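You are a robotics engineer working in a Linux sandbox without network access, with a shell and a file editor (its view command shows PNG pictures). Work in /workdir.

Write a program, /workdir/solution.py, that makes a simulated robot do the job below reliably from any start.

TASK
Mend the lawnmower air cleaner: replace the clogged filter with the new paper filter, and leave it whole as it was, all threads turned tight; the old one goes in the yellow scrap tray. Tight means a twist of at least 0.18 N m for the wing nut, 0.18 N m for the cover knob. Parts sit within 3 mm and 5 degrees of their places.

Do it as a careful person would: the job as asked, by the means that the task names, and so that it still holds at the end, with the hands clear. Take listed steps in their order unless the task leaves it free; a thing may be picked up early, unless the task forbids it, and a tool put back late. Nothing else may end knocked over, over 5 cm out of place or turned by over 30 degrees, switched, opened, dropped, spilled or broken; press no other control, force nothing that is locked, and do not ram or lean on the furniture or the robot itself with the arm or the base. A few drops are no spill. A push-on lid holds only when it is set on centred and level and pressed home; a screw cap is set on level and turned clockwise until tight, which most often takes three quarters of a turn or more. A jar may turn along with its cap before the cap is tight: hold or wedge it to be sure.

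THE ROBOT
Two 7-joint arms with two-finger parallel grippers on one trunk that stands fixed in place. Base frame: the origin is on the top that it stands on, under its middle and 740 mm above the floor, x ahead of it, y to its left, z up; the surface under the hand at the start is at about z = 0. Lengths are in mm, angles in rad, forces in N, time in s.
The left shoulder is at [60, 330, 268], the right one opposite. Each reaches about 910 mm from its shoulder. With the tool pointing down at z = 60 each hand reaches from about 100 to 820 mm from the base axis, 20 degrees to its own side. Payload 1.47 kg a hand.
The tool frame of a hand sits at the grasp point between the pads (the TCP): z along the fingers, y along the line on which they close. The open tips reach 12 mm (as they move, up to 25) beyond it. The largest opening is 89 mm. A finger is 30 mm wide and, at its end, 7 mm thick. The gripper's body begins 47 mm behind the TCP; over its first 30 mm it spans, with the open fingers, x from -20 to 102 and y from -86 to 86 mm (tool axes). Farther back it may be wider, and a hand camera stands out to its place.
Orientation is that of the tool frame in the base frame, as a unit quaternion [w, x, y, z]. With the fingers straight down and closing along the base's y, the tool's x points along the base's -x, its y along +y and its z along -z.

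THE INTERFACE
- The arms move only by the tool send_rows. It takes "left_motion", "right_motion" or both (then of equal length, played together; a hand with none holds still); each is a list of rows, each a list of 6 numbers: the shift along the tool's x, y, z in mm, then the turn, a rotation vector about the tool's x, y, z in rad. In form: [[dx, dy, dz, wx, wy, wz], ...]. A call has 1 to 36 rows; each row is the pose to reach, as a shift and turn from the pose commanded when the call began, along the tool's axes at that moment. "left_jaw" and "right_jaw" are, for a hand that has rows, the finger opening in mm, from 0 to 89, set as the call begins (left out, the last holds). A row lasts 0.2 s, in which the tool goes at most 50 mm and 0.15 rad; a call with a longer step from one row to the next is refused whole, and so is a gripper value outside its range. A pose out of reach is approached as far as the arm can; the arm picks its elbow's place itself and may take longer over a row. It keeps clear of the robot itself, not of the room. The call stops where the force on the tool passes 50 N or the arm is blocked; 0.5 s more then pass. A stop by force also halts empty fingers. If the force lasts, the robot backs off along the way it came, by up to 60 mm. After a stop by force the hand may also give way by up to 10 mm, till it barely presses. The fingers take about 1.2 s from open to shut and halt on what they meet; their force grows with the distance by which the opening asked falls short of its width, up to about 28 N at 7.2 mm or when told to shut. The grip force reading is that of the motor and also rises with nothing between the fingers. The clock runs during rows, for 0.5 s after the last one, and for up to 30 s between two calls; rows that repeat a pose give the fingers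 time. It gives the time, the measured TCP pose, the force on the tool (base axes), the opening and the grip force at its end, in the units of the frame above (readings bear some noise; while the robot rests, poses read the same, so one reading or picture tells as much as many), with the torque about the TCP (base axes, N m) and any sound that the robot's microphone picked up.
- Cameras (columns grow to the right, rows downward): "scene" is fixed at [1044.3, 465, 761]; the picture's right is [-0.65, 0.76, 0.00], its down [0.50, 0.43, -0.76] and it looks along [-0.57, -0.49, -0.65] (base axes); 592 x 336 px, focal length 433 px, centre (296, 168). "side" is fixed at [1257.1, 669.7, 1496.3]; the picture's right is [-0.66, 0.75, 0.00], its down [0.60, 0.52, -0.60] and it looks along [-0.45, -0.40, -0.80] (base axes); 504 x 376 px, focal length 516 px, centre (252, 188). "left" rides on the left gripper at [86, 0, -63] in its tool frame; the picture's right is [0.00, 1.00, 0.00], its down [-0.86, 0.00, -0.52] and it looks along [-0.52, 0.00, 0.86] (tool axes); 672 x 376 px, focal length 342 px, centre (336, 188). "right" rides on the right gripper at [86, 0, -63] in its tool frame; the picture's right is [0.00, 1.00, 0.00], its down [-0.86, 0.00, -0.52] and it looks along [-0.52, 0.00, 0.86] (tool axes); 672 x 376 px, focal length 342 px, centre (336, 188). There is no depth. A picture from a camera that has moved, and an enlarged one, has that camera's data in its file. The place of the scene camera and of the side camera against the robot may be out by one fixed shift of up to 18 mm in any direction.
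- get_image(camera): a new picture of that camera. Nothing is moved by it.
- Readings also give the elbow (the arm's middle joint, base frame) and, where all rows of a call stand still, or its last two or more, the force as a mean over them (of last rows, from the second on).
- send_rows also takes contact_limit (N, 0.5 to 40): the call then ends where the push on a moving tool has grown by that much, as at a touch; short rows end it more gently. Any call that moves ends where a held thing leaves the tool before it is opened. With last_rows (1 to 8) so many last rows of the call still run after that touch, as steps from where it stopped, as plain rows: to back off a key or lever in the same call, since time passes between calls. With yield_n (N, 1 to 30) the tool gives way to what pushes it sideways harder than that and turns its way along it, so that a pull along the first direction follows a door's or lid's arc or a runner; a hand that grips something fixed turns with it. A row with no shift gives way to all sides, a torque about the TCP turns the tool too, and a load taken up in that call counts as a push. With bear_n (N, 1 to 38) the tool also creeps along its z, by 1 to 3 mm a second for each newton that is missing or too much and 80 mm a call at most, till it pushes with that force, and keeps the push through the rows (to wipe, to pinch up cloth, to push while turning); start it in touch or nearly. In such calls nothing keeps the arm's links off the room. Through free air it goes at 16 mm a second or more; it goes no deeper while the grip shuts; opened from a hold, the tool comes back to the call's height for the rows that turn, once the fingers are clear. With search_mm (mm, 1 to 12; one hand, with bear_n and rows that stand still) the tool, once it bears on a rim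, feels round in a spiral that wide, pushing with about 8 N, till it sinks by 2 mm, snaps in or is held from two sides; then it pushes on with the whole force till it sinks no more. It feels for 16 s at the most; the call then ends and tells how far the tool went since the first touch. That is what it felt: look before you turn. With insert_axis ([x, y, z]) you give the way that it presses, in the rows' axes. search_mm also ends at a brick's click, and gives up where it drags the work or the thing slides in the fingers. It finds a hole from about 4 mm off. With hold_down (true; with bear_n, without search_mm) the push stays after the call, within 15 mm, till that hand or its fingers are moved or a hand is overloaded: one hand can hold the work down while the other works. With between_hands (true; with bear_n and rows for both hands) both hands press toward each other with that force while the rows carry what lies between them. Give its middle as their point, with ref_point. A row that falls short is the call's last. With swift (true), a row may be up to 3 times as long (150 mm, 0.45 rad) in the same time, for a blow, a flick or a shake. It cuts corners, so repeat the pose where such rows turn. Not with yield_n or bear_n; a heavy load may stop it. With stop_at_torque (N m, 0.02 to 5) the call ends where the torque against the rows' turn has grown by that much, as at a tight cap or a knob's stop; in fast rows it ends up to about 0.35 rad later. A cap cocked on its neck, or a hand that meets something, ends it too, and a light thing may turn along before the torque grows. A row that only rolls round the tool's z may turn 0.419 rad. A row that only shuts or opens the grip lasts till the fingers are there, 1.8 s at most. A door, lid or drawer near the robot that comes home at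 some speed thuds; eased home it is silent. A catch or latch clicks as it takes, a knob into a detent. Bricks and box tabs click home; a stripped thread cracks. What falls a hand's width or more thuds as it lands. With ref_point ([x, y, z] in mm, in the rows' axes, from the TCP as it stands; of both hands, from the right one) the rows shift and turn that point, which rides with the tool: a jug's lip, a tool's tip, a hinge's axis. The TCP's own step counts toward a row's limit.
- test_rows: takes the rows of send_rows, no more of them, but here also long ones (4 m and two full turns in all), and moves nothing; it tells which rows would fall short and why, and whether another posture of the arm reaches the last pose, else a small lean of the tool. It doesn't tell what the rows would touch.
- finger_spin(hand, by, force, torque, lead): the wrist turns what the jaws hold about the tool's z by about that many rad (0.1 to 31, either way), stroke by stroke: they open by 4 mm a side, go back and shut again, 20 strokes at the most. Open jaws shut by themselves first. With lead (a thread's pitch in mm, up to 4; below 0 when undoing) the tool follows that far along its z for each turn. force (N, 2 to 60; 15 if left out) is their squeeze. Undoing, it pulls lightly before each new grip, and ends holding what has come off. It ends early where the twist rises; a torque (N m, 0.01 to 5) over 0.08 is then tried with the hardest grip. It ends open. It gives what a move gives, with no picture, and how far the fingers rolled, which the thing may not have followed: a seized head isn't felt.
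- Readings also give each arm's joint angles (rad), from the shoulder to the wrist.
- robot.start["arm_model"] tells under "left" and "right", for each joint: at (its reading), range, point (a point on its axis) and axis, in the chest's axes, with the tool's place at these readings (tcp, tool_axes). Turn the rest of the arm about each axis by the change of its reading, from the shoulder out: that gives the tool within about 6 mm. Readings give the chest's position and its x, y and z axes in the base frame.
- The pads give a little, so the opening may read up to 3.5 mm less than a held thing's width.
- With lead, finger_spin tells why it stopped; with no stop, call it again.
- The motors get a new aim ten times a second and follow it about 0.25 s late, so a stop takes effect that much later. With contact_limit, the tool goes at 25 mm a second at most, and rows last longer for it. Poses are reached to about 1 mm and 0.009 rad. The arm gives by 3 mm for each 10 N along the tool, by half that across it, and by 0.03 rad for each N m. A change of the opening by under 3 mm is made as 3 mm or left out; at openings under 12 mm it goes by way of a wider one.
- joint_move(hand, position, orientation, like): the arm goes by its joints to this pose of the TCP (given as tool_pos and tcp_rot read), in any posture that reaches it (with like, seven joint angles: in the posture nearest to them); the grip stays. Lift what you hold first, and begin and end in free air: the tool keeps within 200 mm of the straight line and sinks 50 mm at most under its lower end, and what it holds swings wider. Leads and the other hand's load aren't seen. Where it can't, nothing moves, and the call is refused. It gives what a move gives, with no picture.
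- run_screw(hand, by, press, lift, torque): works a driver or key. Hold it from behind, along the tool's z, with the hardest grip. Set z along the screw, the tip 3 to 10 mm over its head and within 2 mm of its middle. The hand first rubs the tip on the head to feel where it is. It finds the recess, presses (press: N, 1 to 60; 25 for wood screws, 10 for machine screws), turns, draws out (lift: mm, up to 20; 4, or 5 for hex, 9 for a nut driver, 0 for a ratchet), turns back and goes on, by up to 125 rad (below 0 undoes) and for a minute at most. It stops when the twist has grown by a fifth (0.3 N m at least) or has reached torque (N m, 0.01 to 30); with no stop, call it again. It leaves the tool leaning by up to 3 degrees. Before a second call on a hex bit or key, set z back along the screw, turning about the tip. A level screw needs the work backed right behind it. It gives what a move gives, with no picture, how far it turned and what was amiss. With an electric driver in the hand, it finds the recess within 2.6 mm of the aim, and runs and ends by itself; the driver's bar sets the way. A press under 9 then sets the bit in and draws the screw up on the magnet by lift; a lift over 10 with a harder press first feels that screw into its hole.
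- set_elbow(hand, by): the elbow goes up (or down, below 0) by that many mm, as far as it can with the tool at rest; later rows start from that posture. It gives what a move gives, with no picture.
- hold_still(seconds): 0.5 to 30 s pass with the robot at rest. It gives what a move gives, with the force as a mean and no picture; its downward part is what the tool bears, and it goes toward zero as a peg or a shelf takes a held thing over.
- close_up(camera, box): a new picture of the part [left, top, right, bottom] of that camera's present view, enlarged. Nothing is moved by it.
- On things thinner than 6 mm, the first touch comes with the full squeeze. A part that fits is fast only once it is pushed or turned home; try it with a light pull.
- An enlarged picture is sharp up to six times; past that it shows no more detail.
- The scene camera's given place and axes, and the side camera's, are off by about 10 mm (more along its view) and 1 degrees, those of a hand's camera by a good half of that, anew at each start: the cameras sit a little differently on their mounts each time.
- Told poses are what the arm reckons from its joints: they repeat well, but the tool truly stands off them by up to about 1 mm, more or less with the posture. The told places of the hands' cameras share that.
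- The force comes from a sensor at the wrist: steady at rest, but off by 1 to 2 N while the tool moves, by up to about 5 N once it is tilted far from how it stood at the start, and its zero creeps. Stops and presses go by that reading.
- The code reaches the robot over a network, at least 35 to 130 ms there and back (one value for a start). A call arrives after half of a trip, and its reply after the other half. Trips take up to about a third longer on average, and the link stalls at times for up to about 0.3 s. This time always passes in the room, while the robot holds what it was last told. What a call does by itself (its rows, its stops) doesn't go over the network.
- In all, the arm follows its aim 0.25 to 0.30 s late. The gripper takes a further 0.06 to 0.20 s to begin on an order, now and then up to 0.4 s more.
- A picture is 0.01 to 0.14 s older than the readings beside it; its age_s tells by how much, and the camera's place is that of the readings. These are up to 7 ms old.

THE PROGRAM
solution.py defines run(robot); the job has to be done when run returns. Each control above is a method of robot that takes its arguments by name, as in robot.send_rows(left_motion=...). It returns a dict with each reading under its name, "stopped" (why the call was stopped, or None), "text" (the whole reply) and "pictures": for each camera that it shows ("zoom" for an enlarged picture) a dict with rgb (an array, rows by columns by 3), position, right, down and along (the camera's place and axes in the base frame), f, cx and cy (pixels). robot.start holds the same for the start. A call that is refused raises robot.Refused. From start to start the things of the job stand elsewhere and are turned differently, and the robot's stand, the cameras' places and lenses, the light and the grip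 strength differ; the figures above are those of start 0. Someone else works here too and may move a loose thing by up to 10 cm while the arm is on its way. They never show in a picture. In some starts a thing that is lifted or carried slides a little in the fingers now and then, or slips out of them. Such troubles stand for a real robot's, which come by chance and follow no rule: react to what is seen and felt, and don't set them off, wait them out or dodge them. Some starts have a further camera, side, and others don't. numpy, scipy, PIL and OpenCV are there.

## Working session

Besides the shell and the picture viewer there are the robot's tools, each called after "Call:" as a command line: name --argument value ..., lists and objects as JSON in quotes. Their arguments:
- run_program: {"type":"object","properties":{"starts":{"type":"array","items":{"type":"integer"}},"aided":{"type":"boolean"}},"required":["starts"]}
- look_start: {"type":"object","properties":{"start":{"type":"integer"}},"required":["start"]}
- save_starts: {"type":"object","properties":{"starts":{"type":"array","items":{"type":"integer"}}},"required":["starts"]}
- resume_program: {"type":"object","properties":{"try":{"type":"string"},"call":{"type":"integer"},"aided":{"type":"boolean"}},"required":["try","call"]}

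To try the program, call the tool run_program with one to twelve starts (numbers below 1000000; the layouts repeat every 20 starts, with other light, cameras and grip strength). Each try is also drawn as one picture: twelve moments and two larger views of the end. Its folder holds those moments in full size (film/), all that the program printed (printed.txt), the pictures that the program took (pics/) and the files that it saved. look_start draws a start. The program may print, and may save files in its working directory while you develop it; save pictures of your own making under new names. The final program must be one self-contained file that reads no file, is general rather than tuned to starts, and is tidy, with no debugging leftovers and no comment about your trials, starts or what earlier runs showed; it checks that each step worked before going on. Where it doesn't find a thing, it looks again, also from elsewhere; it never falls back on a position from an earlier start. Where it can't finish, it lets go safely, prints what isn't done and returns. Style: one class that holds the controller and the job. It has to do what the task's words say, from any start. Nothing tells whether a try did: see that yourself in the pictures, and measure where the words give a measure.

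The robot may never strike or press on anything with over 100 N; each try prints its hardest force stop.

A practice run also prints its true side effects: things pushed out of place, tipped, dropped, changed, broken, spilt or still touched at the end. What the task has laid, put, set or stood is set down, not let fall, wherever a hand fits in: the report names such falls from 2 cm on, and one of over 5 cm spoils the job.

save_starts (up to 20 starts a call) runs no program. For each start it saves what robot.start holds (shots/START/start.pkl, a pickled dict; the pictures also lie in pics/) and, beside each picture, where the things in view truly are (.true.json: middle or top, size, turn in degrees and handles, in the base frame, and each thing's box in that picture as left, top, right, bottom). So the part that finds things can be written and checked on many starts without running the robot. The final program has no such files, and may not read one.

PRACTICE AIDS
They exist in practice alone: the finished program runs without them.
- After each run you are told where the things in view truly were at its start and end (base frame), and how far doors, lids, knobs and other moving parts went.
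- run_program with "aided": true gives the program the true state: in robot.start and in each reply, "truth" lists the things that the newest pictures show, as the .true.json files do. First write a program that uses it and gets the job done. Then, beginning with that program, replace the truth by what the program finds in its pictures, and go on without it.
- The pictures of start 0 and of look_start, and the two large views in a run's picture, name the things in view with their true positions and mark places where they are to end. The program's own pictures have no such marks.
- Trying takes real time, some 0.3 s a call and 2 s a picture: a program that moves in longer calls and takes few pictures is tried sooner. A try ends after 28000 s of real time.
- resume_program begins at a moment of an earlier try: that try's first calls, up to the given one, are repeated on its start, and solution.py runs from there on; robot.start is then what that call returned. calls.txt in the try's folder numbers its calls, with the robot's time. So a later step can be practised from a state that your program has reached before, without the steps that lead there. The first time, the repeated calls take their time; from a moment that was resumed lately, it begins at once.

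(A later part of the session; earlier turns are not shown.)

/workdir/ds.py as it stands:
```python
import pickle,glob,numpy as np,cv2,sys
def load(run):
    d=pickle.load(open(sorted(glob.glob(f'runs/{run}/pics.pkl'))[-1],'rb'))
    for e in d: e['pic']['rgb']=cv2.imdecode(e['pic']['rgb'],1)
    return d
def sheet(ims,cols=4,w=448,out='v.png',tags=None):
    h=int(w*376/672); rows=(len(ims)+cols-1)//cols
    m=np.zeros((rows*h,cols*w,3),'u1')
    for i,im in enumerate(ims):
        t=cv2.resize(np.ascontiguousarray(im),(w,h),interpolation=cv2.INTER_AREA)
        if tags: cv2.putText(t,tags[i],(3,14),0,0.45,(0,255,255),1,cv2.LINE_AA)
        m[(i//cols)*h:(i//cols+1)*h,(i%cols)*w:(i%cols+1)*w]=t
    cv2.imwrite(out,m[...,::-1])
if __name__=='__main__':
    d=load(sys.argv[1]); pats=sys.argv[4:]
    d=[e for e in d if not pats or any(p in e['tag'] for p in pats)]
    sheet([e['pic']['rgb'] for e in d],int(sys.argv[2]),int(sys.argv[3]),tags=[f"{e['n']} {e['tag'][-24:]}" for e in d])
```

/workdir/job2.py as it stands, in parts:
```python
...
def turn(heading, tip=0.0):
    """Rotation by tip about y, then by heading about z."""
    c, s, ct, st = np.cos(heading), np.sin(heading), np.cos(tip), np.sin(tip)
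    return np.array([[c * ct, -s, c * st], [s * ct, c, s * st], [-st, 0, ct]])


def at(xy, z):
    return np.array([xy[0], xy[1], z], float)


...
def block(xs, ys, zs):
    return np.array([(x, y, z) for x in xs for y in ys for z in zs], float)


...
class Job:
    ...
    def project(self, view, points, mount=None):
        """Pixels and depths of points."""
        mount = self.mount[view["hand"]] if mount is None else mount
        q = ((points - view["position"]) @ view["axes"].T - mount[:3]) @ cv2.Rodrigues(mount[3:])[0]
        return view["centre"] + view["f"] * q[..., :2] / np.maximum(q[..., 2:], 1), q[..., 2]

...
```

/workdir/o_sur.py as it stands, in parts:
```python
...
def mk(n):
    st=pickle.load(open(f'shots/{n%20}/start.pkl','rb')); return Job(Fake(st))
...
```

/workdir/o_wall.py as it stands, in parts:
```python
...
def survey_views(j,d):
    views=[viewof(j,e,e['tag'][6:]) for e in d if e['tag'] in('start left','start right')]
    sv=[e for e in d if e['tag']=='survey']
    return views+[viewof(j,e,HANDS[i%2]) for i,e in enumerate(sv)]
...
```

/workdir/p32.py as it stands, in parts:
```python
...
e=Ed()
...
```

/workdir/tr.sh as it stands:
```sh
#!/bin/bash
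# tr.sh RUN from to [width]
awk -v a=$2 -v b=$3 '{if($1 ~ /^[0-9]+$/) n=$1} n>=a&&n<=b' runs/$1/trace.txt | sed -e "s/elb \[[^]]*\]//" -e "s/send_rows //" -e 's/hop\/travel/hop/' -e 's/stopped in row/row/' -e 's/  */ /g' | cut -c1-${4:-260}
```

View /workdir/runs/066_start505/film.png

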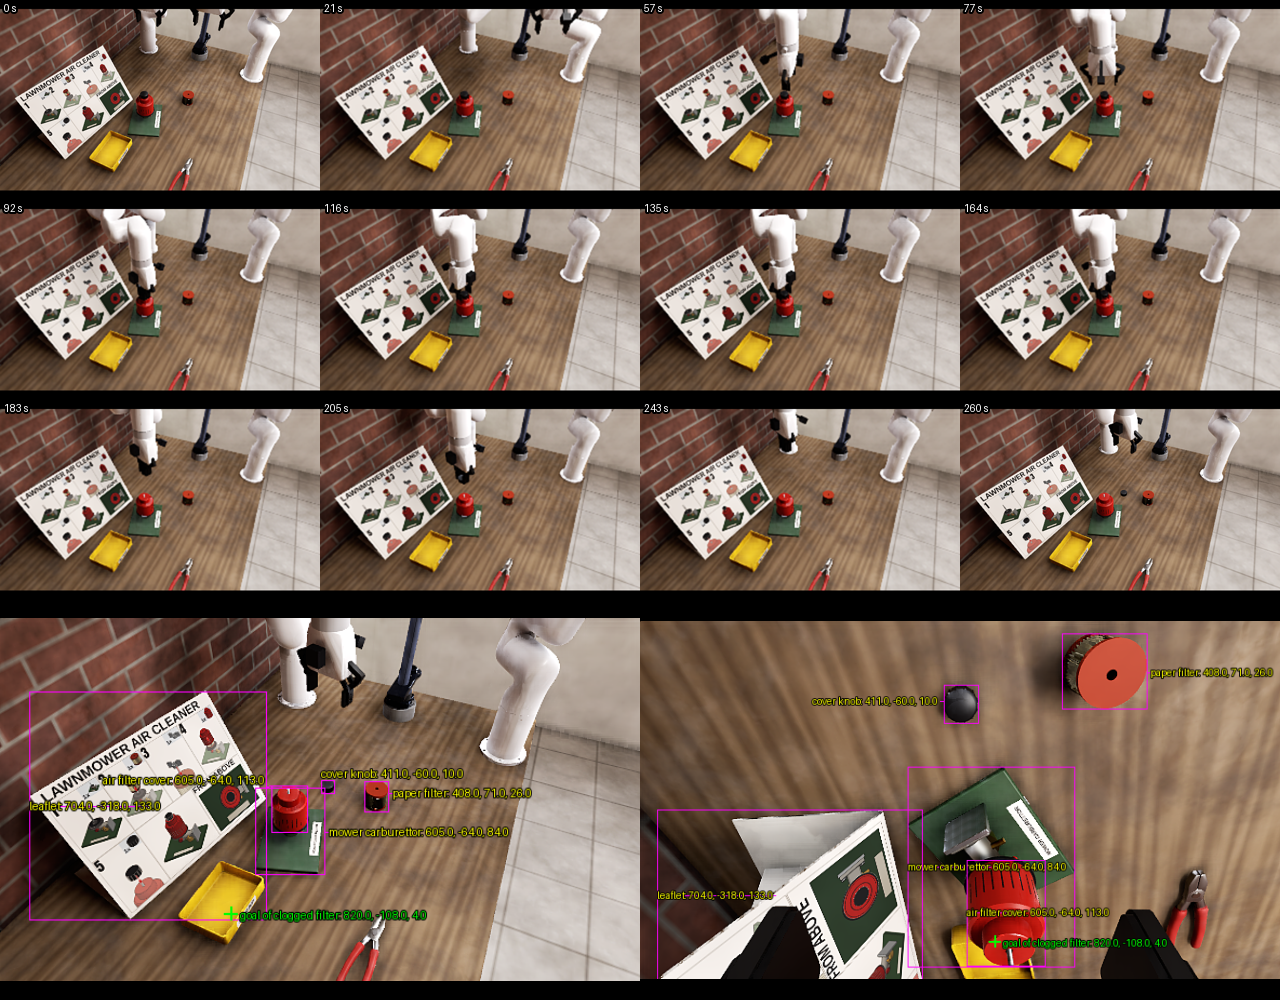

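Call:
run_program --starts '[501,502,505]' --aided true

```text
start 501: the program ran to its end; ended at 777 s after 340 calls; force stops 0; side effects: none; picture: runs/067_start501/film.png
truly, at the start (base frame, mm): mower carburettor middle [357.0, 60.0, 84.0], turned -88.0 degrees; paper filter middle [386.0, -177.0, 26.0], turned -145.0 degrees; air filter cover middle [357.0, 60.0, 113.0], turned -88.0 degrees; cover knob middle [357.0, 60.0, 163.0], turned -88.0 degrees; yellow scrap tray top [458.0, 270.0, 4.0], turned -90.0 degrees; yellow scrap tray middle [458.0, 270.0, 18.0], turned -90.0 degrees; pliers middle [148.0, 250.0, 8.0], turned -92.0 degrees
truly, at the end (base frame, mm): mower carburettor middle [357.0, 60.0, 84.0], turned -88.0 degrees; paper filter middle [358.0, 61.0, 104.0], turned -28.0 degrees; air filter cover middle [358.0, 60.0, 113.0], turned -91.0 degrees; cover knob middle [357.0, 60.0, 164.0], turned 89.0 degrees; clogged filter middle [462.0, 271.0, 30.0], turned -60.0 degrees; yellow scrap tray top [458.0, 270.0, 4.0], turned -90.0 degrees; yellow scrap tray middle [458.0, 270.0, 18.0], turned -90.0 degrees; leaflet middle [698.0, 137.0, 133.0], turned -87.0 degrees; pliers middle [148.0, 250.0, 8.0], turned -92.0 degrees
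   SLID new filter [-1.  0. 27.] [ 50.  40. 219.] w 0.0 call 145 353.5 view_carburettor/look_at_stud/hop/travel
  at call 145 fit/put_on_stud/view_carburettor/look_at_stud/hop/travel Trouble: the new filter slipped out of the fingers.
   SLID new filter [ 0.  0. 27.] [-164.   93.  217.] w 0.0 call 168 397.6 view_carburettor/look_at_stud/hop/travel
  at call 168 fit/put_on_stud/view_carburettor/look_at_stud/hop/travel Trouble: the new filter slipped out of the fingers.
   SLID new filter [-164.   93.  217.] [-169.   88.  217.] w 0.0 call 169 398.4 recover/recover/jaws
   SLID new filter [-15.   0.  14.] [-32.   5.   2.] w 78.4 call 197 459.5 fit/fetch/set_down/jaws
The nut is tight at 0.44 N m.
The knob is tight at 0.37 N m.
The new filter is fitted, both threads are tight and the old filter is in the tray.
main left calls 340 sim 777.2 cpu 27

start 502: the program ran to its end; ended at 737 s after 313 calls; force stops 0; side effects: none; picture: runs/067_start502/film.png
truly, at the start (base frame, mm): mower carburettor middle [151.0, 113.0, 84.0], turned -151.0 degrees; paper filter middle [235.0, -147.0, 26.0], turned 63.0 degrees; air filter cover middle [151.0, 113.0, 113.0], turned -151.0 degrees; cover knob middle [151.0, 113.0, 163.0], turned -151.0 degrees; yellow scrap tray top [301.0, -21.0, 4.0], turned -39.0 degrees; leaflet middle [537.0, -75.0, 133.0], turned -137.0 degrees; yellow scrap tray middle [301.0, -21.0, 18.0], turned -39.0 degrees
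truly, at the end (base frame, mm): mower carburettor middle [152.0, 114.0, 84.0], turned -151.0 degrees; paper filter middle [152.0, 114.0, 104.0], turned 157.0 degrees; air filter cover middle [152.0, 114.0, 113.0], turned -151.0 degrees; cover knob middle [152.0, 114.0, 164.0], turned 42.0 degrees; clogged filter middle [301.0, -21.0, 30.0], turned 161.0 degrees; yellow scrap tray top [301.0, -21.0, 4.0], turned -39.0 degrees; yellow scrap tray middle [301.0, -21.0, 18.0], turned -39.0 degrees; leaflet middle [537.0, -75.0, 133.0], turned -137.0 degrees; pliers middle [211.0, 355.0, 8.0], turned -137.0 degrees
  at call 144 fit/put_on_stud/view_carburettor/look_at_stud/hop/travel Trouble: the other hand is in the way.
  at call 145 recover/recover/set_down/hop/travel Trouble: the other hand is in the way.
  at call 146 recover/recover/set_down/hop/travel Trouble: the other hand is in the way.
  at call 147 recover/recover/set_down/hop/travel Trouble: the other hand is in the way.
  at call 148 recover/recover/set_down/hop/travel Trouble: the other hand is in the way.
  at call 149 recover/recover/set_down/hop/travel Trouble: the other hand is in the way.
  at call 150 recover/recover/set_down/hop/travel Trouble: the other hand is in the way.
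  at call 151 recover/recover/set_down/hop/travel Trouble: the other hand is in the way.
The nut is tight at 0.38 N m.
   MOVED knob [311. 190.  10.] -> [272. 232.  10.] 0 call 266 fetch/pick/hop/travel
The knob is tight at 0.35 N m.
The new filter is fitted, both threads are tight and the old filter is in the tray.
main left calls 313 sim 737.0 cpu 19

start 505: the program ran to its end; ended at 1007 s after 520 calls; force stops 0; side effects: none; picture: runs/067_start505/film.png
truly, at the start (base frame, mm): mower carburettor middle [605.0, -64.0, 84.0], turned -160.0 degrees; paper filter middle [408.0, 71.0, 26.0], turned 61.0 degrees; air filter cover middle [605.0, -64.0, 113.0], turned -160.0 degrees; cover knob middle [605.0, -64.0, 163.0], turned -160.0 degrees; yellow scrap tray top [820.0, -108.0, 4.0], turned 180.0 degrees
truly, at the end (base frame, mm): mower carburettor middle [605.0, -64.0, 84.0], turned -160.0 degrees; paper filter middle [408.0, 71.0, 26.0], turned 61.0 degrees; air filter cover middle [360.0, -49.0, 41.0], turned -154.0 degrees; wing nut middle [605.0, -64.0, 137.0], turned -160.0 degrees; cover knob middle [430.0, -139.0, 10.0], turned 52.0 degrees; clogged filter middle [605.0, -64.0, 104.0], turned -160.0 degrees; yellow scrap tray top [820.0, -108.0, 4.0], turned 180.0 degrees; leaflet middle [704.0, -318.0, 133.0], turned 170.0 degrees; yellow scrap tray middle [820.0, -108.0, 18.0], turned 180.0 degrees
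ded pose is now the measured one.
  at call 70 recover/recover/set_down/hop/travel Trouble: stopped in row 5 (right hand): the arm was blocked (forearm on something outside); the commanded pose is now the measured one.
  at call 75 recover/recover/set_down/hop/travel Trouble: stopped in row 5 (right hand): the arm was blocked (forearm on something outside); the commanded pose is now the measured one.
  at call 80 recover/recover/set_down/hop/travel Trouble: stopped in row 6 (right hand): the arm was blocked (forearm on something outside); the commanded pose is now the measured one.
  at call 85 recover/recover/set_down/hop/travel Trouble: stopped in row 6 (right hand): the arm was blocked; the commanded pose is now the measured one.
  at call 90 recover/recover/set_down/hop/travel Trouble: stopped in row 7 (right hand): the arm was blocked; the commanded pose is now the measured one.
  at call 95 recover/recover/set_down/hop/travel Trouble: stopped in row 8 (right hand): the arm was blocked (forearm on something outside); the commanded pose is now the measured one.
  at call 100 recover/recover/set_down/hop/travel Trouble: stopped in row 9 (right hand): the arm was blocked (forearm on something outside); the commanded pose is now the measured one.
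  at call 192 remove/fetch/unscrew/on_stud/view_carburettor Trouble: the carburettor could not be located.
  at call 229 remove/fetch/unscrew/on_stud/view_carburettor Trouble: the carburettor could not be located.
  at call 266 remove/fetch/unscrew/on_stud/view_carburettor Trouble: the carburettor could not be located.
  at call 300 remove/fetch/unscrew/on_stud/view_carburettor Trouble: the carburettor could not be located.
  at call 337 remove/fetch/unscrew/on_stud/view_carburettor Trouble: the carburettor could not be located.
  at call 374 remove/fetch/unscrew/on_stud/view_carburettor Trouble: the carburettor could not be located.
  at call 411 remove/fetch/unscrew/on_stud/view_carburettor Trouble: the carburettor could not be located.
  at call 448 remove/fetch/unscrew/on_stud/view_carburettor Trouble: the carburettor could not be located.
  at call 485 remove/fetch/unscrew/on_stud/view_carburettor Trouble: the carburettor could not be located.
  at call 519 remove/fetch/unscrew/on_stud/view_carburettor Trouble: the carburettor could not be located.
Not done: take off the nut, put the old filter in the tray, fit the new filter, fit the nut, fit the cover, fit the knob.
main right calls 520 sim 1006.8 cpu 156
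```

```bash
cd /workdir && sed -n 1,32p runs/067_start505/trace.txt | cut -c1-250; echo ...; ./tr.sh 067_start505 50 70 330
```

```text
STEP survey ()
1 2.1 send_rows l survey [377.3 105.3 411.2] lean 0.0 q [ 0.   1.6 -0.1] elb [ 36. 340. 565.] F [-0.2, 0.1, -0.1] Tz 0.0 w 88.8 None   
2 4.2 send_rows r survey [ 356.  -163.   360.2] lean 0.0 q [ 0.2  1.5 -0.2] elb [ -44. -295.  545.] F [0.0, 0.2, 0.0] Tz 0.01 w 88.8 None   
3 8.5 send_rows l survey/travel [269.9 249.8 429.9] lean 0.01 q [0.1 1.8 1.7] elb [-110.  326.  512.] F [-0.2, 0.4, 0.4] Tz 0.0 w 88.8 None   
4 12.4 send_rows r survey/travel [ 269.7 -250.2  430.3] lean 0.0 q [0.4 2.  1.3] elb [ -91. -184.  479.] F [-0.2, -0.3, -0.1] Tz 0.0 w 88.8 None   
5 get_image survey taken
6 get_image survey taken
   NOTE leaflet 0.46 3.00 d[ 667.8 -306.3] h-187/None tip0.0 z0
   NOTE carburettor 1.46 3.00 d[8.5 2.4] h21/-160.0 tip0.0 z0
   NOTE tray 0.95 6.00 d[17.2 -3.6] h0/180.0 tip0.0 z0
   NOTE new filter 0.98 4.00 d[ 8.7 10.1] h0/61.0 tip0.0 z0
7 19.9 send_rows l survey/travel [419.9 199.5 429.7] lean 0.01 q [0.  1.7 0.8] elb [ 34. 332. 565.] F [-0.1, 0.0, -0.3] Tz 0.0 w 88.8 None   
8 22.7 send_rows r survey/travel [ 420.1 -199.2  429.7] lean 0.0 q [0.2 1.7 0.6] elb [  22. -274.  558.] F [0.0, 0.1, 0.5] Tz 0.0 w 88.8 None   
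9 get_image survey taken
10 get_image survey taken
   NOTE leaflet 0.52 6.00 d[ 671.5 -308.1] h-186/None tip0.0 z0
   NOTE carburettor 1.61 4.00 d[-9.3 -5.9] h23/-160.0 tip0.0 z0
   NOTE tray 0.94 6.00 d[ 9.2 -3.2] h-0/180.0 tip0.0 z0
   NOTE new filter 1.25 6.00 d[ 8.5 10.6] h0/61.0 tip0.0 z0
11 32.7 send_rows l survey/travel [250.  199.7 429.9] lean 0.0 q [-0.   1.8 -0.7] elb [-58. 438. 519.] F [0.0, -0.1, 0.2] Tz 0.0 w 88.8 None   
12 36.4 send_rows r survey/travel [ 250.  -199.6  429.9] lean 0.01 q [ 0.2  1.8 -1.1] elb [-112. -337.  511.] F [0.0, 0.1, 0.0] Tz 0.0 w 88.8 None   
13 get_image survey taken
14 get_image survey taken
   NOTE leaflet 0.62 5.00 d[ 601.8 -235.7] h-97/None tip0.0 z0
   NOTE wall (array([0.99815692, 0.06068577]), np.float64(790.403186025851))
   NOTE carburettor 0.72 6.00 d[-14.8   5.5] h20/-160.0 tip0.0 z0
   NOTE tray 0.62 6.00 d[-232.2   42.9] h13/180.0 tip0.0 z0
   NOTE new filter 1.25 6.00 d[ 8.5 10.6] h0/61.0 tip0.0 z0
15 47.9 send_rows l use/stow/hop/travel [386.6 667.4 399.4] lean 0.0 q [-0.4  1.7 -1.7] elb [ 46. 437. 545.] F [-0.1, -0.4, 0.4] Tz 0.0 w 88.8 None   
16 49.1 set_elbow l survey/use/stow [386.5 667.  399. ] lean 0.0 q [-0.1  1.6 -2. ] elb [ 87. 378. 561.] F [-0.2, -0.3, 0.2] Tz 0.0 w 88.8 None   ['left hand out of reach, approached as far as the arm can: row 1']
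17 55.4 send_rows r calibrate/look_at_stud/hop/travel [587.6 -47.3 239.2] lean 0.0 q [-0.4  1.3  2. ] elb [ 248. -305.  498.] F [0.1, -0.1, 0.2] Tz 0.0 w 88.8 None   
18 get_image survey/calibrate/look_at_stud/look taken
...
50 152.1 r remove/fetch/unscrew [605.6 -65.7 185.2] lean 0.0 q [-0.3 1.2 2.5] F [0.2, 0.2, -0.1] Tz 0.0 w 48.0 None 
51 153.6 r fetch/unscrew/shut/jaws [604.5 -64.8 185.5] lean 0.01 q [-0.3 1.2 2.5] F [-2.6, 0.4, 0.6] Tz 0.03 w 33.2 None 
52 157.5 r remove/fetch/unscrew [604. -63.9 186. ] lean 0.0 q [-0.9 1.5 -1.8] F [-3.7, 1.8, -2.9] Tz -0.01 w 33.2 knob in-hand [-1. 0. 18.] tilt 0 yaw 147.0 
53 161.9 r remove/fetch/unscrew [605.7 -64.7 186.1] lean 0.0 q [-0.3 1.2 2.5] F [0.0, 0.2, -0.2] Tz 0.0 w 47.6 None 
54 163.4 r fetch/unscrew/shut/jaws [604.3 -64.5 186.1] lean 0.01 q [-0.3 1.2 2.5] F [-2.6, 0.3, 0.4] Tz 0.0 w 33.2 None 
55 167.3 r remove/fetch/unscrew [604.8 -64.2 188. ] lean 0.01 q [-0.9 1.5 -1.8] F [-3.1, 1.6, -1.1] Tz -0.01 w 33.2 knob in-hand [-0. 0. 18.] tilt 0 yaw 51.0 
56 168.5 r remove/fetch/unscrew/slide [606.2 -65.3 195.7] lean 0.0 q [-0.9 1.5 -1.8] F [0.2, 0.1, -0.3] Tz 0.0 w 33.2 knob in-hand [-1. -0. 18.] tilt 0 yaw 51.0 
57 169.6 r unscrew/lift/<genexpr>/slide [606. -64.9 205.8] lean 0.0 q [-0.9 1.5 -1.8] F [0.2, 0.0, -0.3] Tz 0.0 w 33.2 knob in-hand [-0. -0. 18.] tilt 0 yaw 51.0 
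58 170.5 r fetch/unscrew/lift/travel [605.5 -64.7 209.9] lean 0.0 q [-0.9 1.5 -1.8] F [0.1, 0.1, -0.1] Tz -0.01 w 33.2 knob in-hand [-1. -0. 18.] tilt 0 yaw 51.0 
59 172.9 r remove/set_down/hop [543.6 -87.1 247.9] lean 0.0 q [-0.8 1.5 -1.7] F [0.2, 0.1, -0.3] Tz 0.0 w 33.2 knob in-hand [-1. 1. 18.] tilt 0 yaw 48.0 row 8 (right hand): the arm was blocked (forearm on something outside); the commanded pose is now the measured one ['the right forearm leant on something, up to 69 N']
60 174.6 r remove/set_down/hop [606.9 -65.9 217.6] lean 0.0 q [-0.9 1.5 -1.8] F [0.2, 0.2, -0.2] Tz 0.0 w 33.2 knob in-hand [-0. 0. 18.] tilt 0 yaw 50.0 ['the right forearm leant on something, up to 20 N']
TROUBLE row 8 (right hand): the arm was blocked (forearm on something outside); the commanded pose is now the measured one
61 175.4 r recover/recover/jaws [606.5 -65.7 218.1] lean 0.0 q [-0.9 1.5 -1.8] F [0.2, 0.2, -0.1] Tz 0.0 w 33.2 knob in-hand [-1. -0. 18.] tilt 0 yaw 50.0 
62 176.5 r recover/lift/<genexpr>/slide [606.2 -65.8 228.2] lean 0.0 q [-0.9 1.5 -1.8] F [0.1, 0.1, -0.5] Tz -0.02 w 33.2 knob in-hand [-1. 0. 18.] tilt 0 yaw 51.0 
63 177.4 r recover/recover/lift/travel [606.3 -66.1 228. ] lean 0.0 q [-0.9 1.5 -1.8] F [0.0, 0.1, -0.5] Tz -0.01 w 33.2 knob in-hand [-1. 0. 18.] tilt 0 yaw 50.0 
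64 179.2 r recover/set_down/hop [548.9 -86. 229.1] lean 0.0 q [-0.8 1.5 -1.7] F [0.1, 0.2, -0.4] Tz -0.01 w 33.2 knob in-hand [-0. 0. 18.] tilt 0 yaw 48.0 row 5 (right hand): the arm was blocked (forearm on something outside); the commanded pose is now the measured one ['the right forearm leant on something, up to 66 N']
65 180.5 r recover/set_down/hop [606.6 -65.5 228.1] lean 0.0 q [-0.9 1.5 -1.8] F [0.2, 0.0, -0.4] Tz -0.01 w 33.2 knob in-hand [-1. -0. 18.] tilt 0 yaw 51.0 ['the right forearm leant on something, up to 14 N']
TROUBLE row 5 (right hand): the arm was blocked (forearm on something outside); the commanded pose is now the measured one
66 181.3 r recover/recover/jaws [606.7 -65.9 228.1] lean 0.0 q [-0.9 1.5 -1.8] F [0.1, 0.1, -0.3] Tz -0.01 w 33.2 knob in-hand [-0. 0. 18.] tilt 0 yaw 51.0 
67 182.4 r recover/lift/<genexpr>/slide [606.2 -65.2 238.6] lean 0.0 q [-0.9 1.6 -1.8] F [0.1, 0.1, -0.4] Tz 0.0 w 33.2 knob in-hand [-1. -0. 18.] tilt 0 yaw 51.0 
68 183.3 r recover/recover/lift/travel [606.2 -65.2 238.3] lean 0.0 q [-0.9 1.6 -1.8] F [0.2, 0.1, -0.4] Tz 0.0 w 33.2 knob in-hand [-1. -0. 18.] tilt 0 yaw 51.0 
69 185.9 r recover/set_down/hop [548.4 -86.3 240.3] lean 0.01 q [-0.7 1.4 -1.8] F [0.1, 0.1, -0.3] Tz 0.0 w 33.2 knob in-hand [-0. 0. 18.] tilt 1 yaw 48.0 row 5 (right hand): the arm was blocked (forearm on something outside); the commanded pose is now the measured one ['the right forearm leant on something, up to 71 N']
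70 187.2 r recover/set_down/hop [605.8 -65.2 238.4] lean 0.01 q [-0.8 1.5 -1.9] F [0.1, 0.3, -0.3] Tz 0.0 w 33.2 knob in-hand [-0. 0. 18.] tilt 1 yaw 50.0 
TROUBLE row 5 (right hand): the arm was blocked (forearm on something outside); the commanded pose is now the measured one
```

```bash
cd /workdir && sed -n 1,32p runs/064_start405/trace.txt | grep NOTE | cut -c1-250; echo; ./tr.sh 067_start502 112 162 230
```

```text
   NOTE leaflet 0.81 4.00 d[-6.1 -4.1] h-191/170.0 tip0.0 z0
   NOTE wall (array([-0.01591766, -0.99987331]), np.float64(466.94882592103176))
   NOTE carburettor 1.75 4.00 d[1.7 0.4] h20/-160.0 tip0.0 z0
   NOTE tray 1.31 4.00 d[ -1.9 -11.6] h-2/180.0 tip0.0 z0
   NOTE new filter 0.88 4.00 d[2.8 3.3] h0/61.0 tip0.0 z0

112 292.7 l fetch/unscrew/shut/jaws [151.7 114. 163.2] lean 0.0 q [-0.2 1.1 -1.4] F [1.0, -1.4, 0.0] Tz 0.05 w 15.3 None 
113 295.7 l remove/fetch/unscrew [151.1 114.3 166.1] lean 0.01 q [0.4 1.2 1.2] F [0.0, 0.4, -0.1] Tz 0.01 w 15.3 nut in-hand [ 1. -0. 19.] tilt 0 yaw 4.0 
114 296.8 l remove/fetch/unscrew/slide [151. 114.6 172.9] lean 0.01 q [0.4 1.2 1.2] F [0.2, 0.6, -0.1] Tz 0.01 w 15.3 nut in-hand [ 1. -0. 19.] tilt 0 yaw 4.0 
115 297.8 l unscrew/lift/<genexpr>/slide [151.4 114.4 183.2] lean 0.01 q [0.4 1.2 1.2] F [0.0, 0.7, -0.2] Tz 0.01 w 15.3 nut in-hand [ 1. 1. 19.] tilt 0 yaw 4.0 
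116 299.2 l fetch/unscrew/lift/travel [151.4 113.9 209.5] lean 0.01 q [0.4 1.3 1.2] F [0.0, 0.3, -0.2] Tz 0.01 w 15.3 nut in-hand [ 1. 0. 19.] tilt 0 yaw 4.0 
117 304.3 l remove/set_down/hop [339.4 279.9 49.6] lean 0.0 q [0.1 0.5 1.4] F [0.3, 0.2, -0.1] Tz 0.0 w 15.3 nut in-hand [ 1. 0. 19.] tilt 0 yaw 56.0 
118 308.6 l remove/set_down/slide [340.2 279.8 25.7] lean 0.0 q [0.1 0.4 1.4] F [0.1, 0.6, -0.2] Tz 0.0 w 15.3 nut in-hand [ 1. 0. 19.] tilt 0 yaw 56.0 row 19 (left hand): the force on the tool changed by as much as was asked; the
119 310.1 l remove/set_down/jaws [340.3 279.8 25.7] lean 0.0 q [0.1 0.4 1.4] F [0.2, 0.3, 0.1] Tz 0.02 w 45.9 nut in-hand [ 1. 0. 19.] tilt 0 yaw 56.0 
120 311.7 l remove/set_down/travel [339.5 279.5 103.9] lean 0.0 q [0.1 0.7 1.4] F [0.0, 0.3, -0.2] Tz 0.0 w 45.9 None 
121 get_image remove/set_down/locate/look taken
 NOTE nut 0.67 0.37 d[0. 0.3] h326/56.0 tip0.0 z0 | 0.66 0.37 d[-0. 0.1] h146/56.0 tip0.0 z0
STEP scrap ('old filter',)
122 317.5 l view_carburettor/look_at_stud/hop [146.8 125.6 228. ] lean 0.0 q [ 0.1 1.3 -0.1] F [0.1, 0.2, 0.1] Tz 0.01 w 45.9 None 
123 get_image on_stud/view_carburettor/look_at_stud/look taken
 NOTE carburettor 0.58 0.26 d[0.4 1.1] h210/-151.0 tip0.0 z0 | 0.58 0.26 d[0.4 1.1] h210/-151.0 tip0.0 z0
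 NOTE old filter -1.00 0.65 d[-0.7 1. ] h210/-151.0 tip0.0 z78
124 test_rows fetch/pick/first_in_reach/reaches every row is in reach
125 319.6 l fetch/pick/hop [150.9 114. 179.8] lean 0.0 q [ 0.1 1.1 -0.2] F [0.3, 0.3, 0.1] Tz 0.0 w 76.2 None 
126 320.4 l scrap/fetch/pick/travel [151.2 114.2 179.9] lean 0.0 q [ 0.1 1.1 -0.2] F [0.3, 0.6, 0.1] Tz 0.01 w 76.2 None 
127 324.1 l scrap/fetch/pick/slide [151.5 113.7 135.3] lean 0.0 q [ 0.1 1. -0.2] F [0.1, 0.2, 0.2] Tz 0.02 w 76.2 None 
128 326.1 l fetch/pick/shut/jaws [151.4 113.8 135.1] lean 0.0 q [ 0.1 1. -0.2] F [0.0, 0.3, 0.3] Tz 0.01 w 54.7 None 
129 327.1 l pick/lift/<genexpr>/slide [151.4 114. 145.6] lean 0.0 q [ 0.1 1. -0.2] F [0.1, 0.3, -0.5] Tz 0.02 w 54.7 old filter in-hand [ 0. -1. 32.] tilt 0 yaw -151.0 
130 329.6 l fetch/pick/lift/travel [151.7 114.6 241.2] lean 0.0 q [ 0.1 1.3 -0.2] F [0.1, 0.4, -0.5] Tz 0.01 w 54.7 old filter in-hand [ 1. -0. 31.] tilt 0 yaw -151.0 
131 333.4 l scrap/hop [299.8 -18.7 143.7] lean 0.0 q [ 0. 0.8 -0. ] F [0.2, 0.7, -0.2] Tz 0.01 w 54.7 old filter in-hand [ 0. 0. 31.] tilt 0 yaw -135.0 
132 get_image scrap/locate/look taken
 NOTE tray 0.50 0.41 d[-0.4 0.6] h142/-39.0 tip0.0 z0 | 0.35 0.39 d[ 21.8 -17.1] h141/-39.0 tip0.0 z0
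133 337.0 l scrap/set_down/hop [300.7 -20.6 85.1] lean 0.0 q [-0. 0.7 -1.1] F [0.2, 0.6, -0.4] Tz 0.01 w 54.7 old filter in-hand [ 0. -0. 31.] tilt 0 yaw 161.0 
134 341.5 l scrap/set_down/slide [300.9 -21.2 61.3] lean 0.0 q [-0. 0.6 -1.1] F [0.1, 0.5, 0.4] Tz 0.02 w 54.7 old filter in-hand [-0. 0. 31.] tilt 0 yaw 161.0 row 19 (left hand): the force on the tool changed by as much as was as
135 342.9 l scrap/set_down/jaws [300.8 -21.2 61.3] lean 0.0 q [-0. 0.6 -1.1] F [0.1, 0.2, 0.2] Tz 0.04 w 74.1 old filter in-hand [-0. -0. 31.] tilt 0 yaw 161.0 
136 344.6 l scrap/set_down/travel [300.9 -20.4 139.4] lean 0.0 q [ 0. 0.8 -1.1] F [0.0, 0.3, 0.0] Tz 0.01 w 74.1 None 
137 get_image scrap/set_down/locate/look taken
 NOTE old filter 0.53 0.28 d[-0.1 0.4] h161/161.0 tip0.0 z4 | 0.53 0.28 d[-0.1 0.4] h161/161.0 tip0.0 z4
STEP fit ('new filter',)
138 test_rows fetch/pick/first_in_reach/reaches every row is in reach
139 347.9 l fetch/pick/hop [ 234.5 -148.2 98.1] lean 0.0 q [-0.1 0.8 -1.6] F [0.2, 0.2, 0.1] Tz 0.01 w 77.2 None 
140 get_image fetch/pick/locate/look taken
 NOTE new filter 0.75 0.30 d[-0.3 0.7] h0/63.0 tip0.0 z0 | 0.75 0.31 d[-0.3 0.7] h0/63.0 tip0.0 z0
141 349.0 l fit/fetch/pick/travel [ 234.8 -146.4 98.5] lean 0.0 q [-0.1 0.8 -1.6] F [-0.1, 0.4, 0.0] Tz 0.01 w 77.2 None 
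142 352.9 l fit/fetch/pick/slide [ 235. -146.1 52.6] lean 0.0 q [-0.2 0.7 -1.6] F [0.0, 0.3, 0.0] Tz 0.01 w 77.2 None 
143 354.8 l fetch/pick/shut/jaws [ 234.5 -145.9 53.2] lean 0.0 q [-0.2 0.7 -1.6] F [-0.1, 0.1, 0.4] Tz 0.01 w 55.1 None 
144 355.9 l pick/lift/<genexpr>/slide [ 234.4 -146.4 63.1] lean 0.0 q [-0.2 0.7 -1.6] F [0.0, 0.2, -0.5] Tz 0.02 w 55.1 new filter in-hand [ 0. 1. 27.] tilt 0 yaw 63.0 
TROUBLE the other hand is in the way
145 356.7 l recover/recover/jaws [ 234.4 -146.2 62.7] lean 0.0 q [-0.2 0.7 -1.6] F [0.0, 0.2, -0.4] Tz 0.02 w 55.1 new filter in-hand [ 0. 0. 27.] tilt 0 yaw 63.0 
TROUBLE the other hand is in the way
146 357.8 l recover/recover/jaws [ 234.4 -146.3 62.8] lean 0.0 q [-0.2 0.7 -1.6] F [0.0, 0.2, -0.6] Tz 0.02 w 55.1 new filter in-hand [ 0. 0. 27.] tilt 0 yaw 63.0 
TROUBLE the other hand is in the way
147 358.8 l recover/recover/jaws [ 234.4 -146.3 62.8] lean 0.0 q [-0.2 0.7 -1.6] F [0.0, 0.2, -0.4] Tz 0.01 w 55.1 new filter in-hand [ 0. 0. 27.] tilt 0 yaw 63.0 
TROUBLE the other hand is in the way
148 359.9 l recover/recover/jaws [ 234.4 -146.3 62.8] lean 0.0 q [-0.2 0.7 -1.6] F [-0.1, 0.2, -0.6] Tz 0.02 w 55.1 new filter in-hand [ 0. 0. 27.] tilt 0 yaw 63.0 
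TROUBLE the other hand is in the way
149 360.9 l recover/recover/jaws [ 234.4 -146.3 62.8] lean 0.0 q [-0.2 0.7 -1.6] F [0.0, 0.2, -0.5] Tz 0.02 w 55.1 new filter in-hand [ 0. 0. 27.] tilt 0 yaw 63.0 
TROUBLE the other hand is in the way
150 361.9 l recover/recover/jaws [ 234.4 -146.3 62.8] lean 0.0 q [-0.2 0.7 -1.6] F [0.1, 0.1, -0.5] Tz 0.02 w 55.1 new filter in-hand [ 0. 0. 27.] tilt 0 yaw 63.0 
TROUBLE the other hand is in the way
151 362.9 l recover/recover/jaws [ 234.4 -146.3 62.8] lean 0.0 q [-0.2 0.7 -1.6] F [0.0, 0.2, -0.5] Tz 0.02 w 55.1 new filter in-hand [ 0. 0. 27.] tilt 0 yaw 63.0 
TROUBLE the other hand is in the way
152 364.0 l recover/recover/jaws [ 234.4 -146.3 62.8] lean 0.0 q [-0.2 0.7 -1.6] F [0.0, 0.2, -0.5] Tz 0.02 w 55.1 new filter in-hand [ 0. 0. 27.] tilt 0 yaw 63.0 
153 366.0 l recover/set_down/hop [159.8 -90. 77.2] lean 0.0 q [-0.1 0.6 -1.5] F [0.0, 0.2, -0.2] Tz 0.02 w 55.1 new filter in-hand [-0. -0. 27.] tilt 0 yaw 66.0 
154 370.4 l recover/recover/set_down/slide [160.2 -90.5 53.2] lean 0.0 q [-0.1 0.6 -1.4] F [0.3, 0.1, 0.2] Tz 0.02 w 55.1 new filter in-hand [ 0. -0. 27.] tilt 0 yaw 66.0 row 19 (left hand): the force on the tool changed by as muc
155 371.6 l recover/recover/set_down/jaws [160.2 -90.5 53.1] lean 0.0 q [-0.1 0.6 -1.4] F [0.2, 0.2, 0.0] Tz 0.02 w 77.5 new filter in-hand [ 0. -0. 27.] tilt 0 yaw 66.0 
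156 373.3 l recover/recover/set_down/travel [159.8 -89.4 131.3] lean 0.0 q [-0. 0.8 -1.5] F [0.0, 0.2, 0.0] Tz 0.01 w 77.5 None 
157 test_rows examine/look_around/first_in_reach/reaches every row is in reach
158 378.9 l examine/look_around/hop [192.9 -90.3 159.5] lean 0.0 q [0. 0.9 1.3] F [0.0, 0.3, -0.1] Tz 0.01 w 88.4 None 
159 get_image fetch/examine/look_around/look taken
160 test_rows examine/look_around/first_in_reach/reaches every row is in reach
161 384.4 l examine/look_around/hop [128.6 -98. 159.7] lean 0.0 q [ 0. 0.9 -1.5] F [0.1, 0.2, -0.1] Tz 0.03 w 88.4 None 
162 get_image fetch/examine/look_around/look taken
```

```bash
cd /workdir && cat > t_sv.py <<'E'
from o_wall import *
r=sys.argv[1]; d=ds.load(r); j=mk(int(r.split('start')[1])); views=survey_views(j,d)
ims=[]
for v in views:
    ims.append(v['rgb'].astype('u1'))
    m=v['maps']; im=np.zeros(v['rgb'].shape)
    for c,col in dict(white=(255,255,255),yellow=(255,255,0),green=(0,200,0),red=(255,0,0)).items(): 
        a=np.maximum(0,m[c])[...,None]; im=im*(1-a)+a*np.array(col)
    ims.append(im.astype('u1'))
ds.sheet(ims,4,420)
E
python t_sv.py 067_start505
```

```text
(no output)
```

View /workdir/v.png

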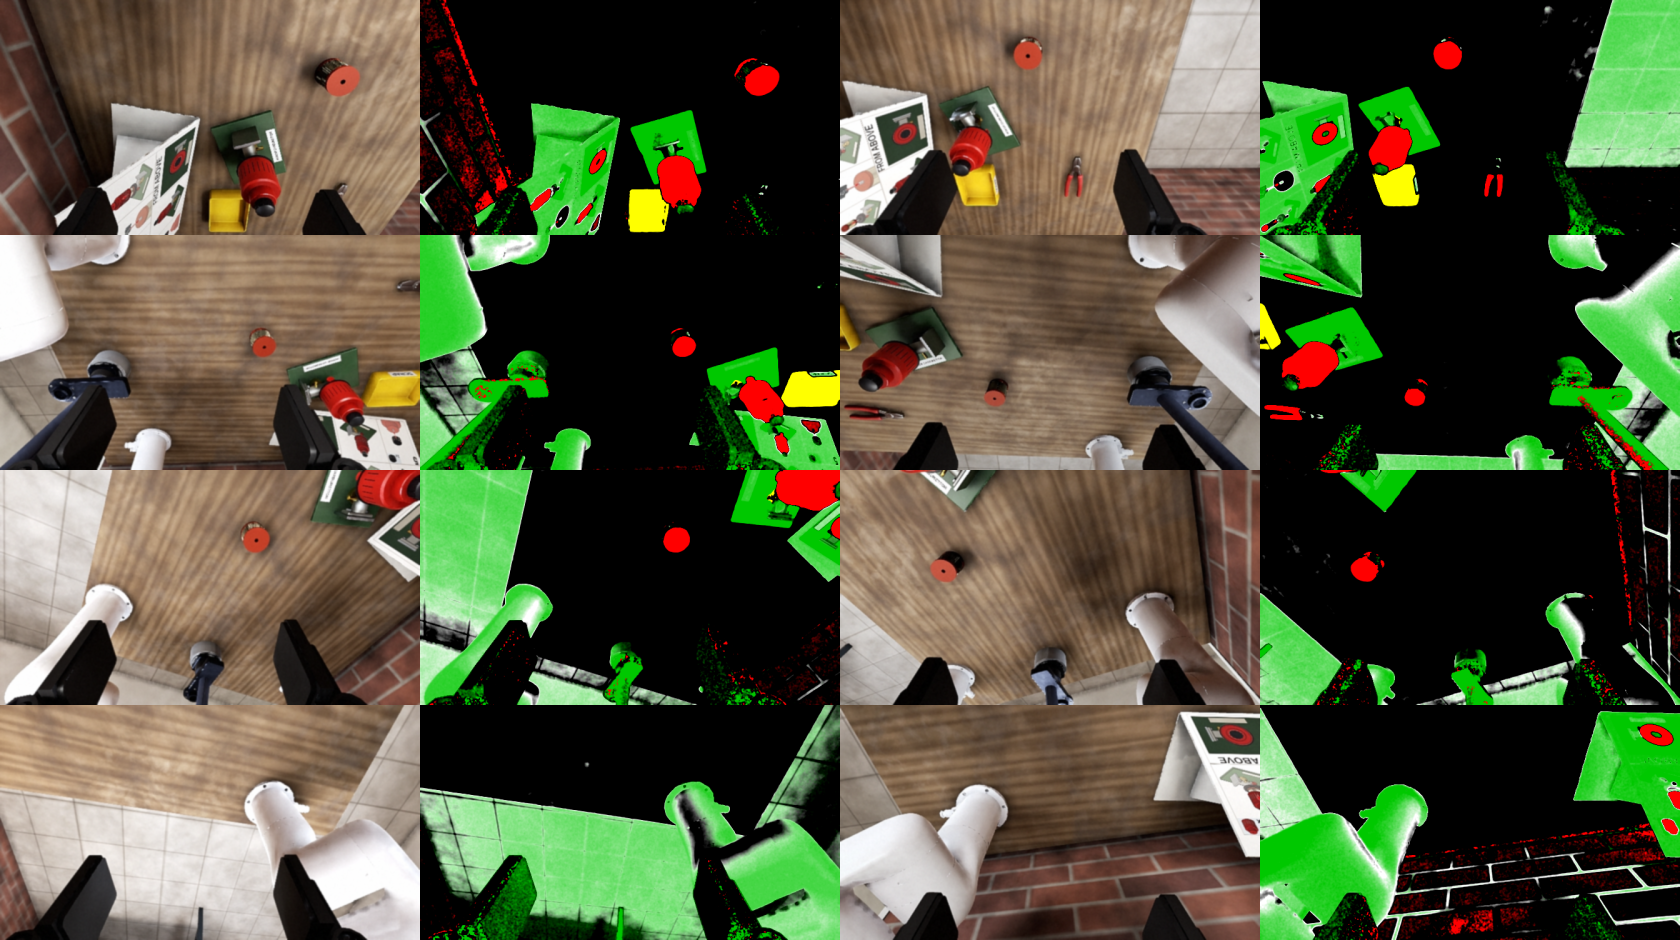

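```bash
cd /workdir && cat > t_lf.py <<'E'
from o_wall import *
ims=[]
for r,ks in (('067_start505',(0,3,7)),('064_start400',(0,3)),('064_start406',(0,))):
    d=ds.load(r); j=mk(int(r.split('start')[1])); views=survey_views(j,d)
    t=[e['truth']['leaflet'] for e in d if 'leaflet' in e['truth']][0]; print(t)
    mount=d[-1]['job']['mount']; j.mount=mount
    pose=np.array([*t['centre'][:2],np.radians(t['yaw']),0,0])
    for k in ks:
        v=views[k]; im=v['rgb'].astype('u1').copy()
        for pts,c in ((block((-210,210),[-96],[0]),(0,255,0)),(block((-210,210),[45],[265]),(0,255,0)),(block((-210,210),[96],[0]),(255,0,255)),(np.array([[210,-96,0],[210,45,265]]),(0,255,0)),(np.array([[-210,-96,0],[-210,45,265]]),(0,255,0)),(np.array([[210,96,0],[210,45,265]]),(255,0,255)),(np.array([[-210,96,0],[-210,45,265]]),(255,0,255))):
            q=np.linspace(pts[0],pts[1],30)@turn(pose[2]).T+at(pose,0); px,dep=j.project(v,q)
            cv2.polylines(im,[np.clip(px[dep>20],-3000,3000).astype(np.int32)],False,c,1)
        ims.append(im)
ds.sheet(ims,3,600)
E
python t_lf.py; grep -H "NOTE leaflet" runs/0[56]*/trace.txt | awk -F'[:/ ]+' '{print $2, $6}' | awk '{a[$1]=a[$1]" "$2} END{for(k in a) print k,a[k]}' | sort | cut -c5- | tr '\n' ';' | sed 's/start//g' | cut -c1-3000
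```

```text
{'name': 'leaflet', 'centre': [704.0, -318.0, 133.0], 'size': [420.0, 193.0, 265.0], 'yaw': 170.0, 'tilt': 0, 'foot_top_z': [0.0, 265.0]}
{'name': 'leaflet', 'centre': [600.0, -311.0, 133.0], 'size': [420.0, 193.0, 265.0], 'yaw': -178.0, 'tilt': 0, 'foot_top_z': [0.0, 265.0]}
{'name': 'leaflet', 'centre': [560.0, -316.0, 133.0], 'size': [420.0, 193.0, 265.0], 'yaw': -172.0, 'tilt': 0, 'foot_top_z': [0.0, 265.0]}
201  0.98 1.07;207  1.02 1.10;209  1.37 1.46;213  1.46 1.57;202  1.48 1.45;203  0.88 0.96;205  0.56 0.58;211  1.35 1.34;214  1.74 1.93;218  1.66 1.73;200  0.98 0.97;202  1.47 1.52 1.52 1.52 1.51 1.51 1.51 1.50 1.51 1.50;205  0.55 0.58;206  0.71 0.79;212  1.13 1.16;216  1.35 1.37;300  0.86 0.96;301  0.82 0.94;302  1.23 1.32;303  0.86 0.93;306  0.68 0.69;308  1.32 1.32;309  1.58 1.57;311  1.27 1.29;313  1.70 1.79;314  1.80 1.90;317  1.26 1.28;305  0.78 0.76;308  1.31 1.32;111  1.29 1.24;304  1.01 1.23;307  1.35 1.41;308  1.31 1.32;310  1.17 1.44;312  1.28 1.32;315  1.12 1.23;316  1.20 1.26;319  1.25 1.41;322  1.37 1.37;325  0.82 0.88;328  1.57 1.52;400  0.94 0.99;401  0.83 0.98;402  1.53 1.63;403  1.06 1.13;404  1.24 1.23;405  0.81 0.79;406  0.68 0.78;407  1.04 1.10;408  1.40 1.50;409  1.59 1.67;410  1.36 1.40;411  1.42 1.55;412  1.26 1.37;413  1.68 1.78;414  1.63 1.74;415  1.33 1.45;416  1.20 1.31;417  1.41 1.45;418  1.66 1.81;419  1.31 1.37;501  0.72 0.86;502  1.44 1.40;505  0.46 0.52 0.62 0.75;
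```

View /workdir/v.png

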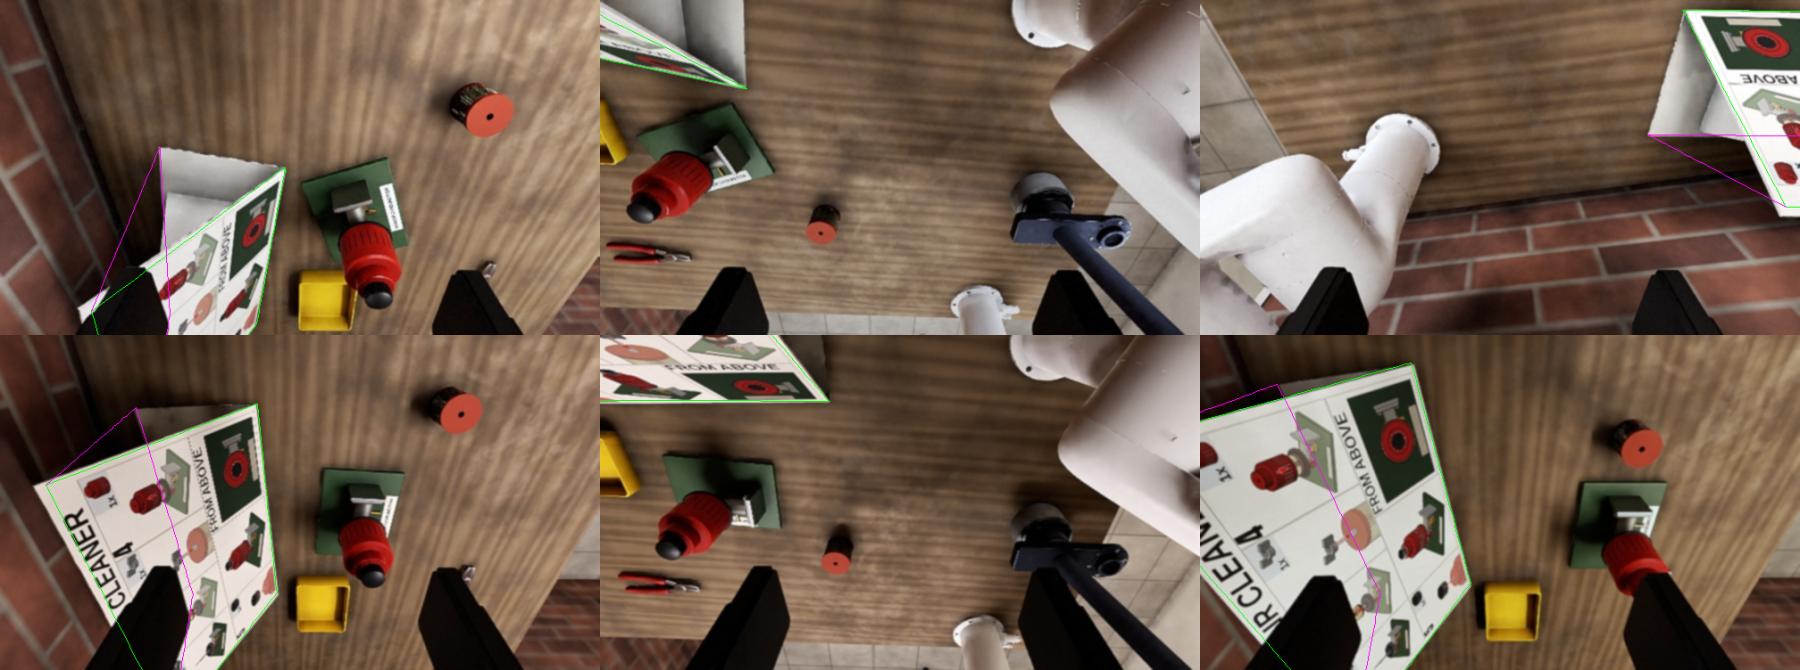

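```bash
cd /workdir && python - <<'E'
import ds,glob
ims=[];tags=[]
for r in sorted(glob.glob('runs/06[45]_*')):
    d=ds.load(r[5:]); e=[e for e in d if e['tag']=='start scene'][0]; ims.append(e['pic']['rgb']); tags.append(r[-3:]+(' side' if any(x['tag']=='start side' for x in d) else ''))
ds.sheet(ims,5,340,tags=tags)
E
```

```text
(no output)
```

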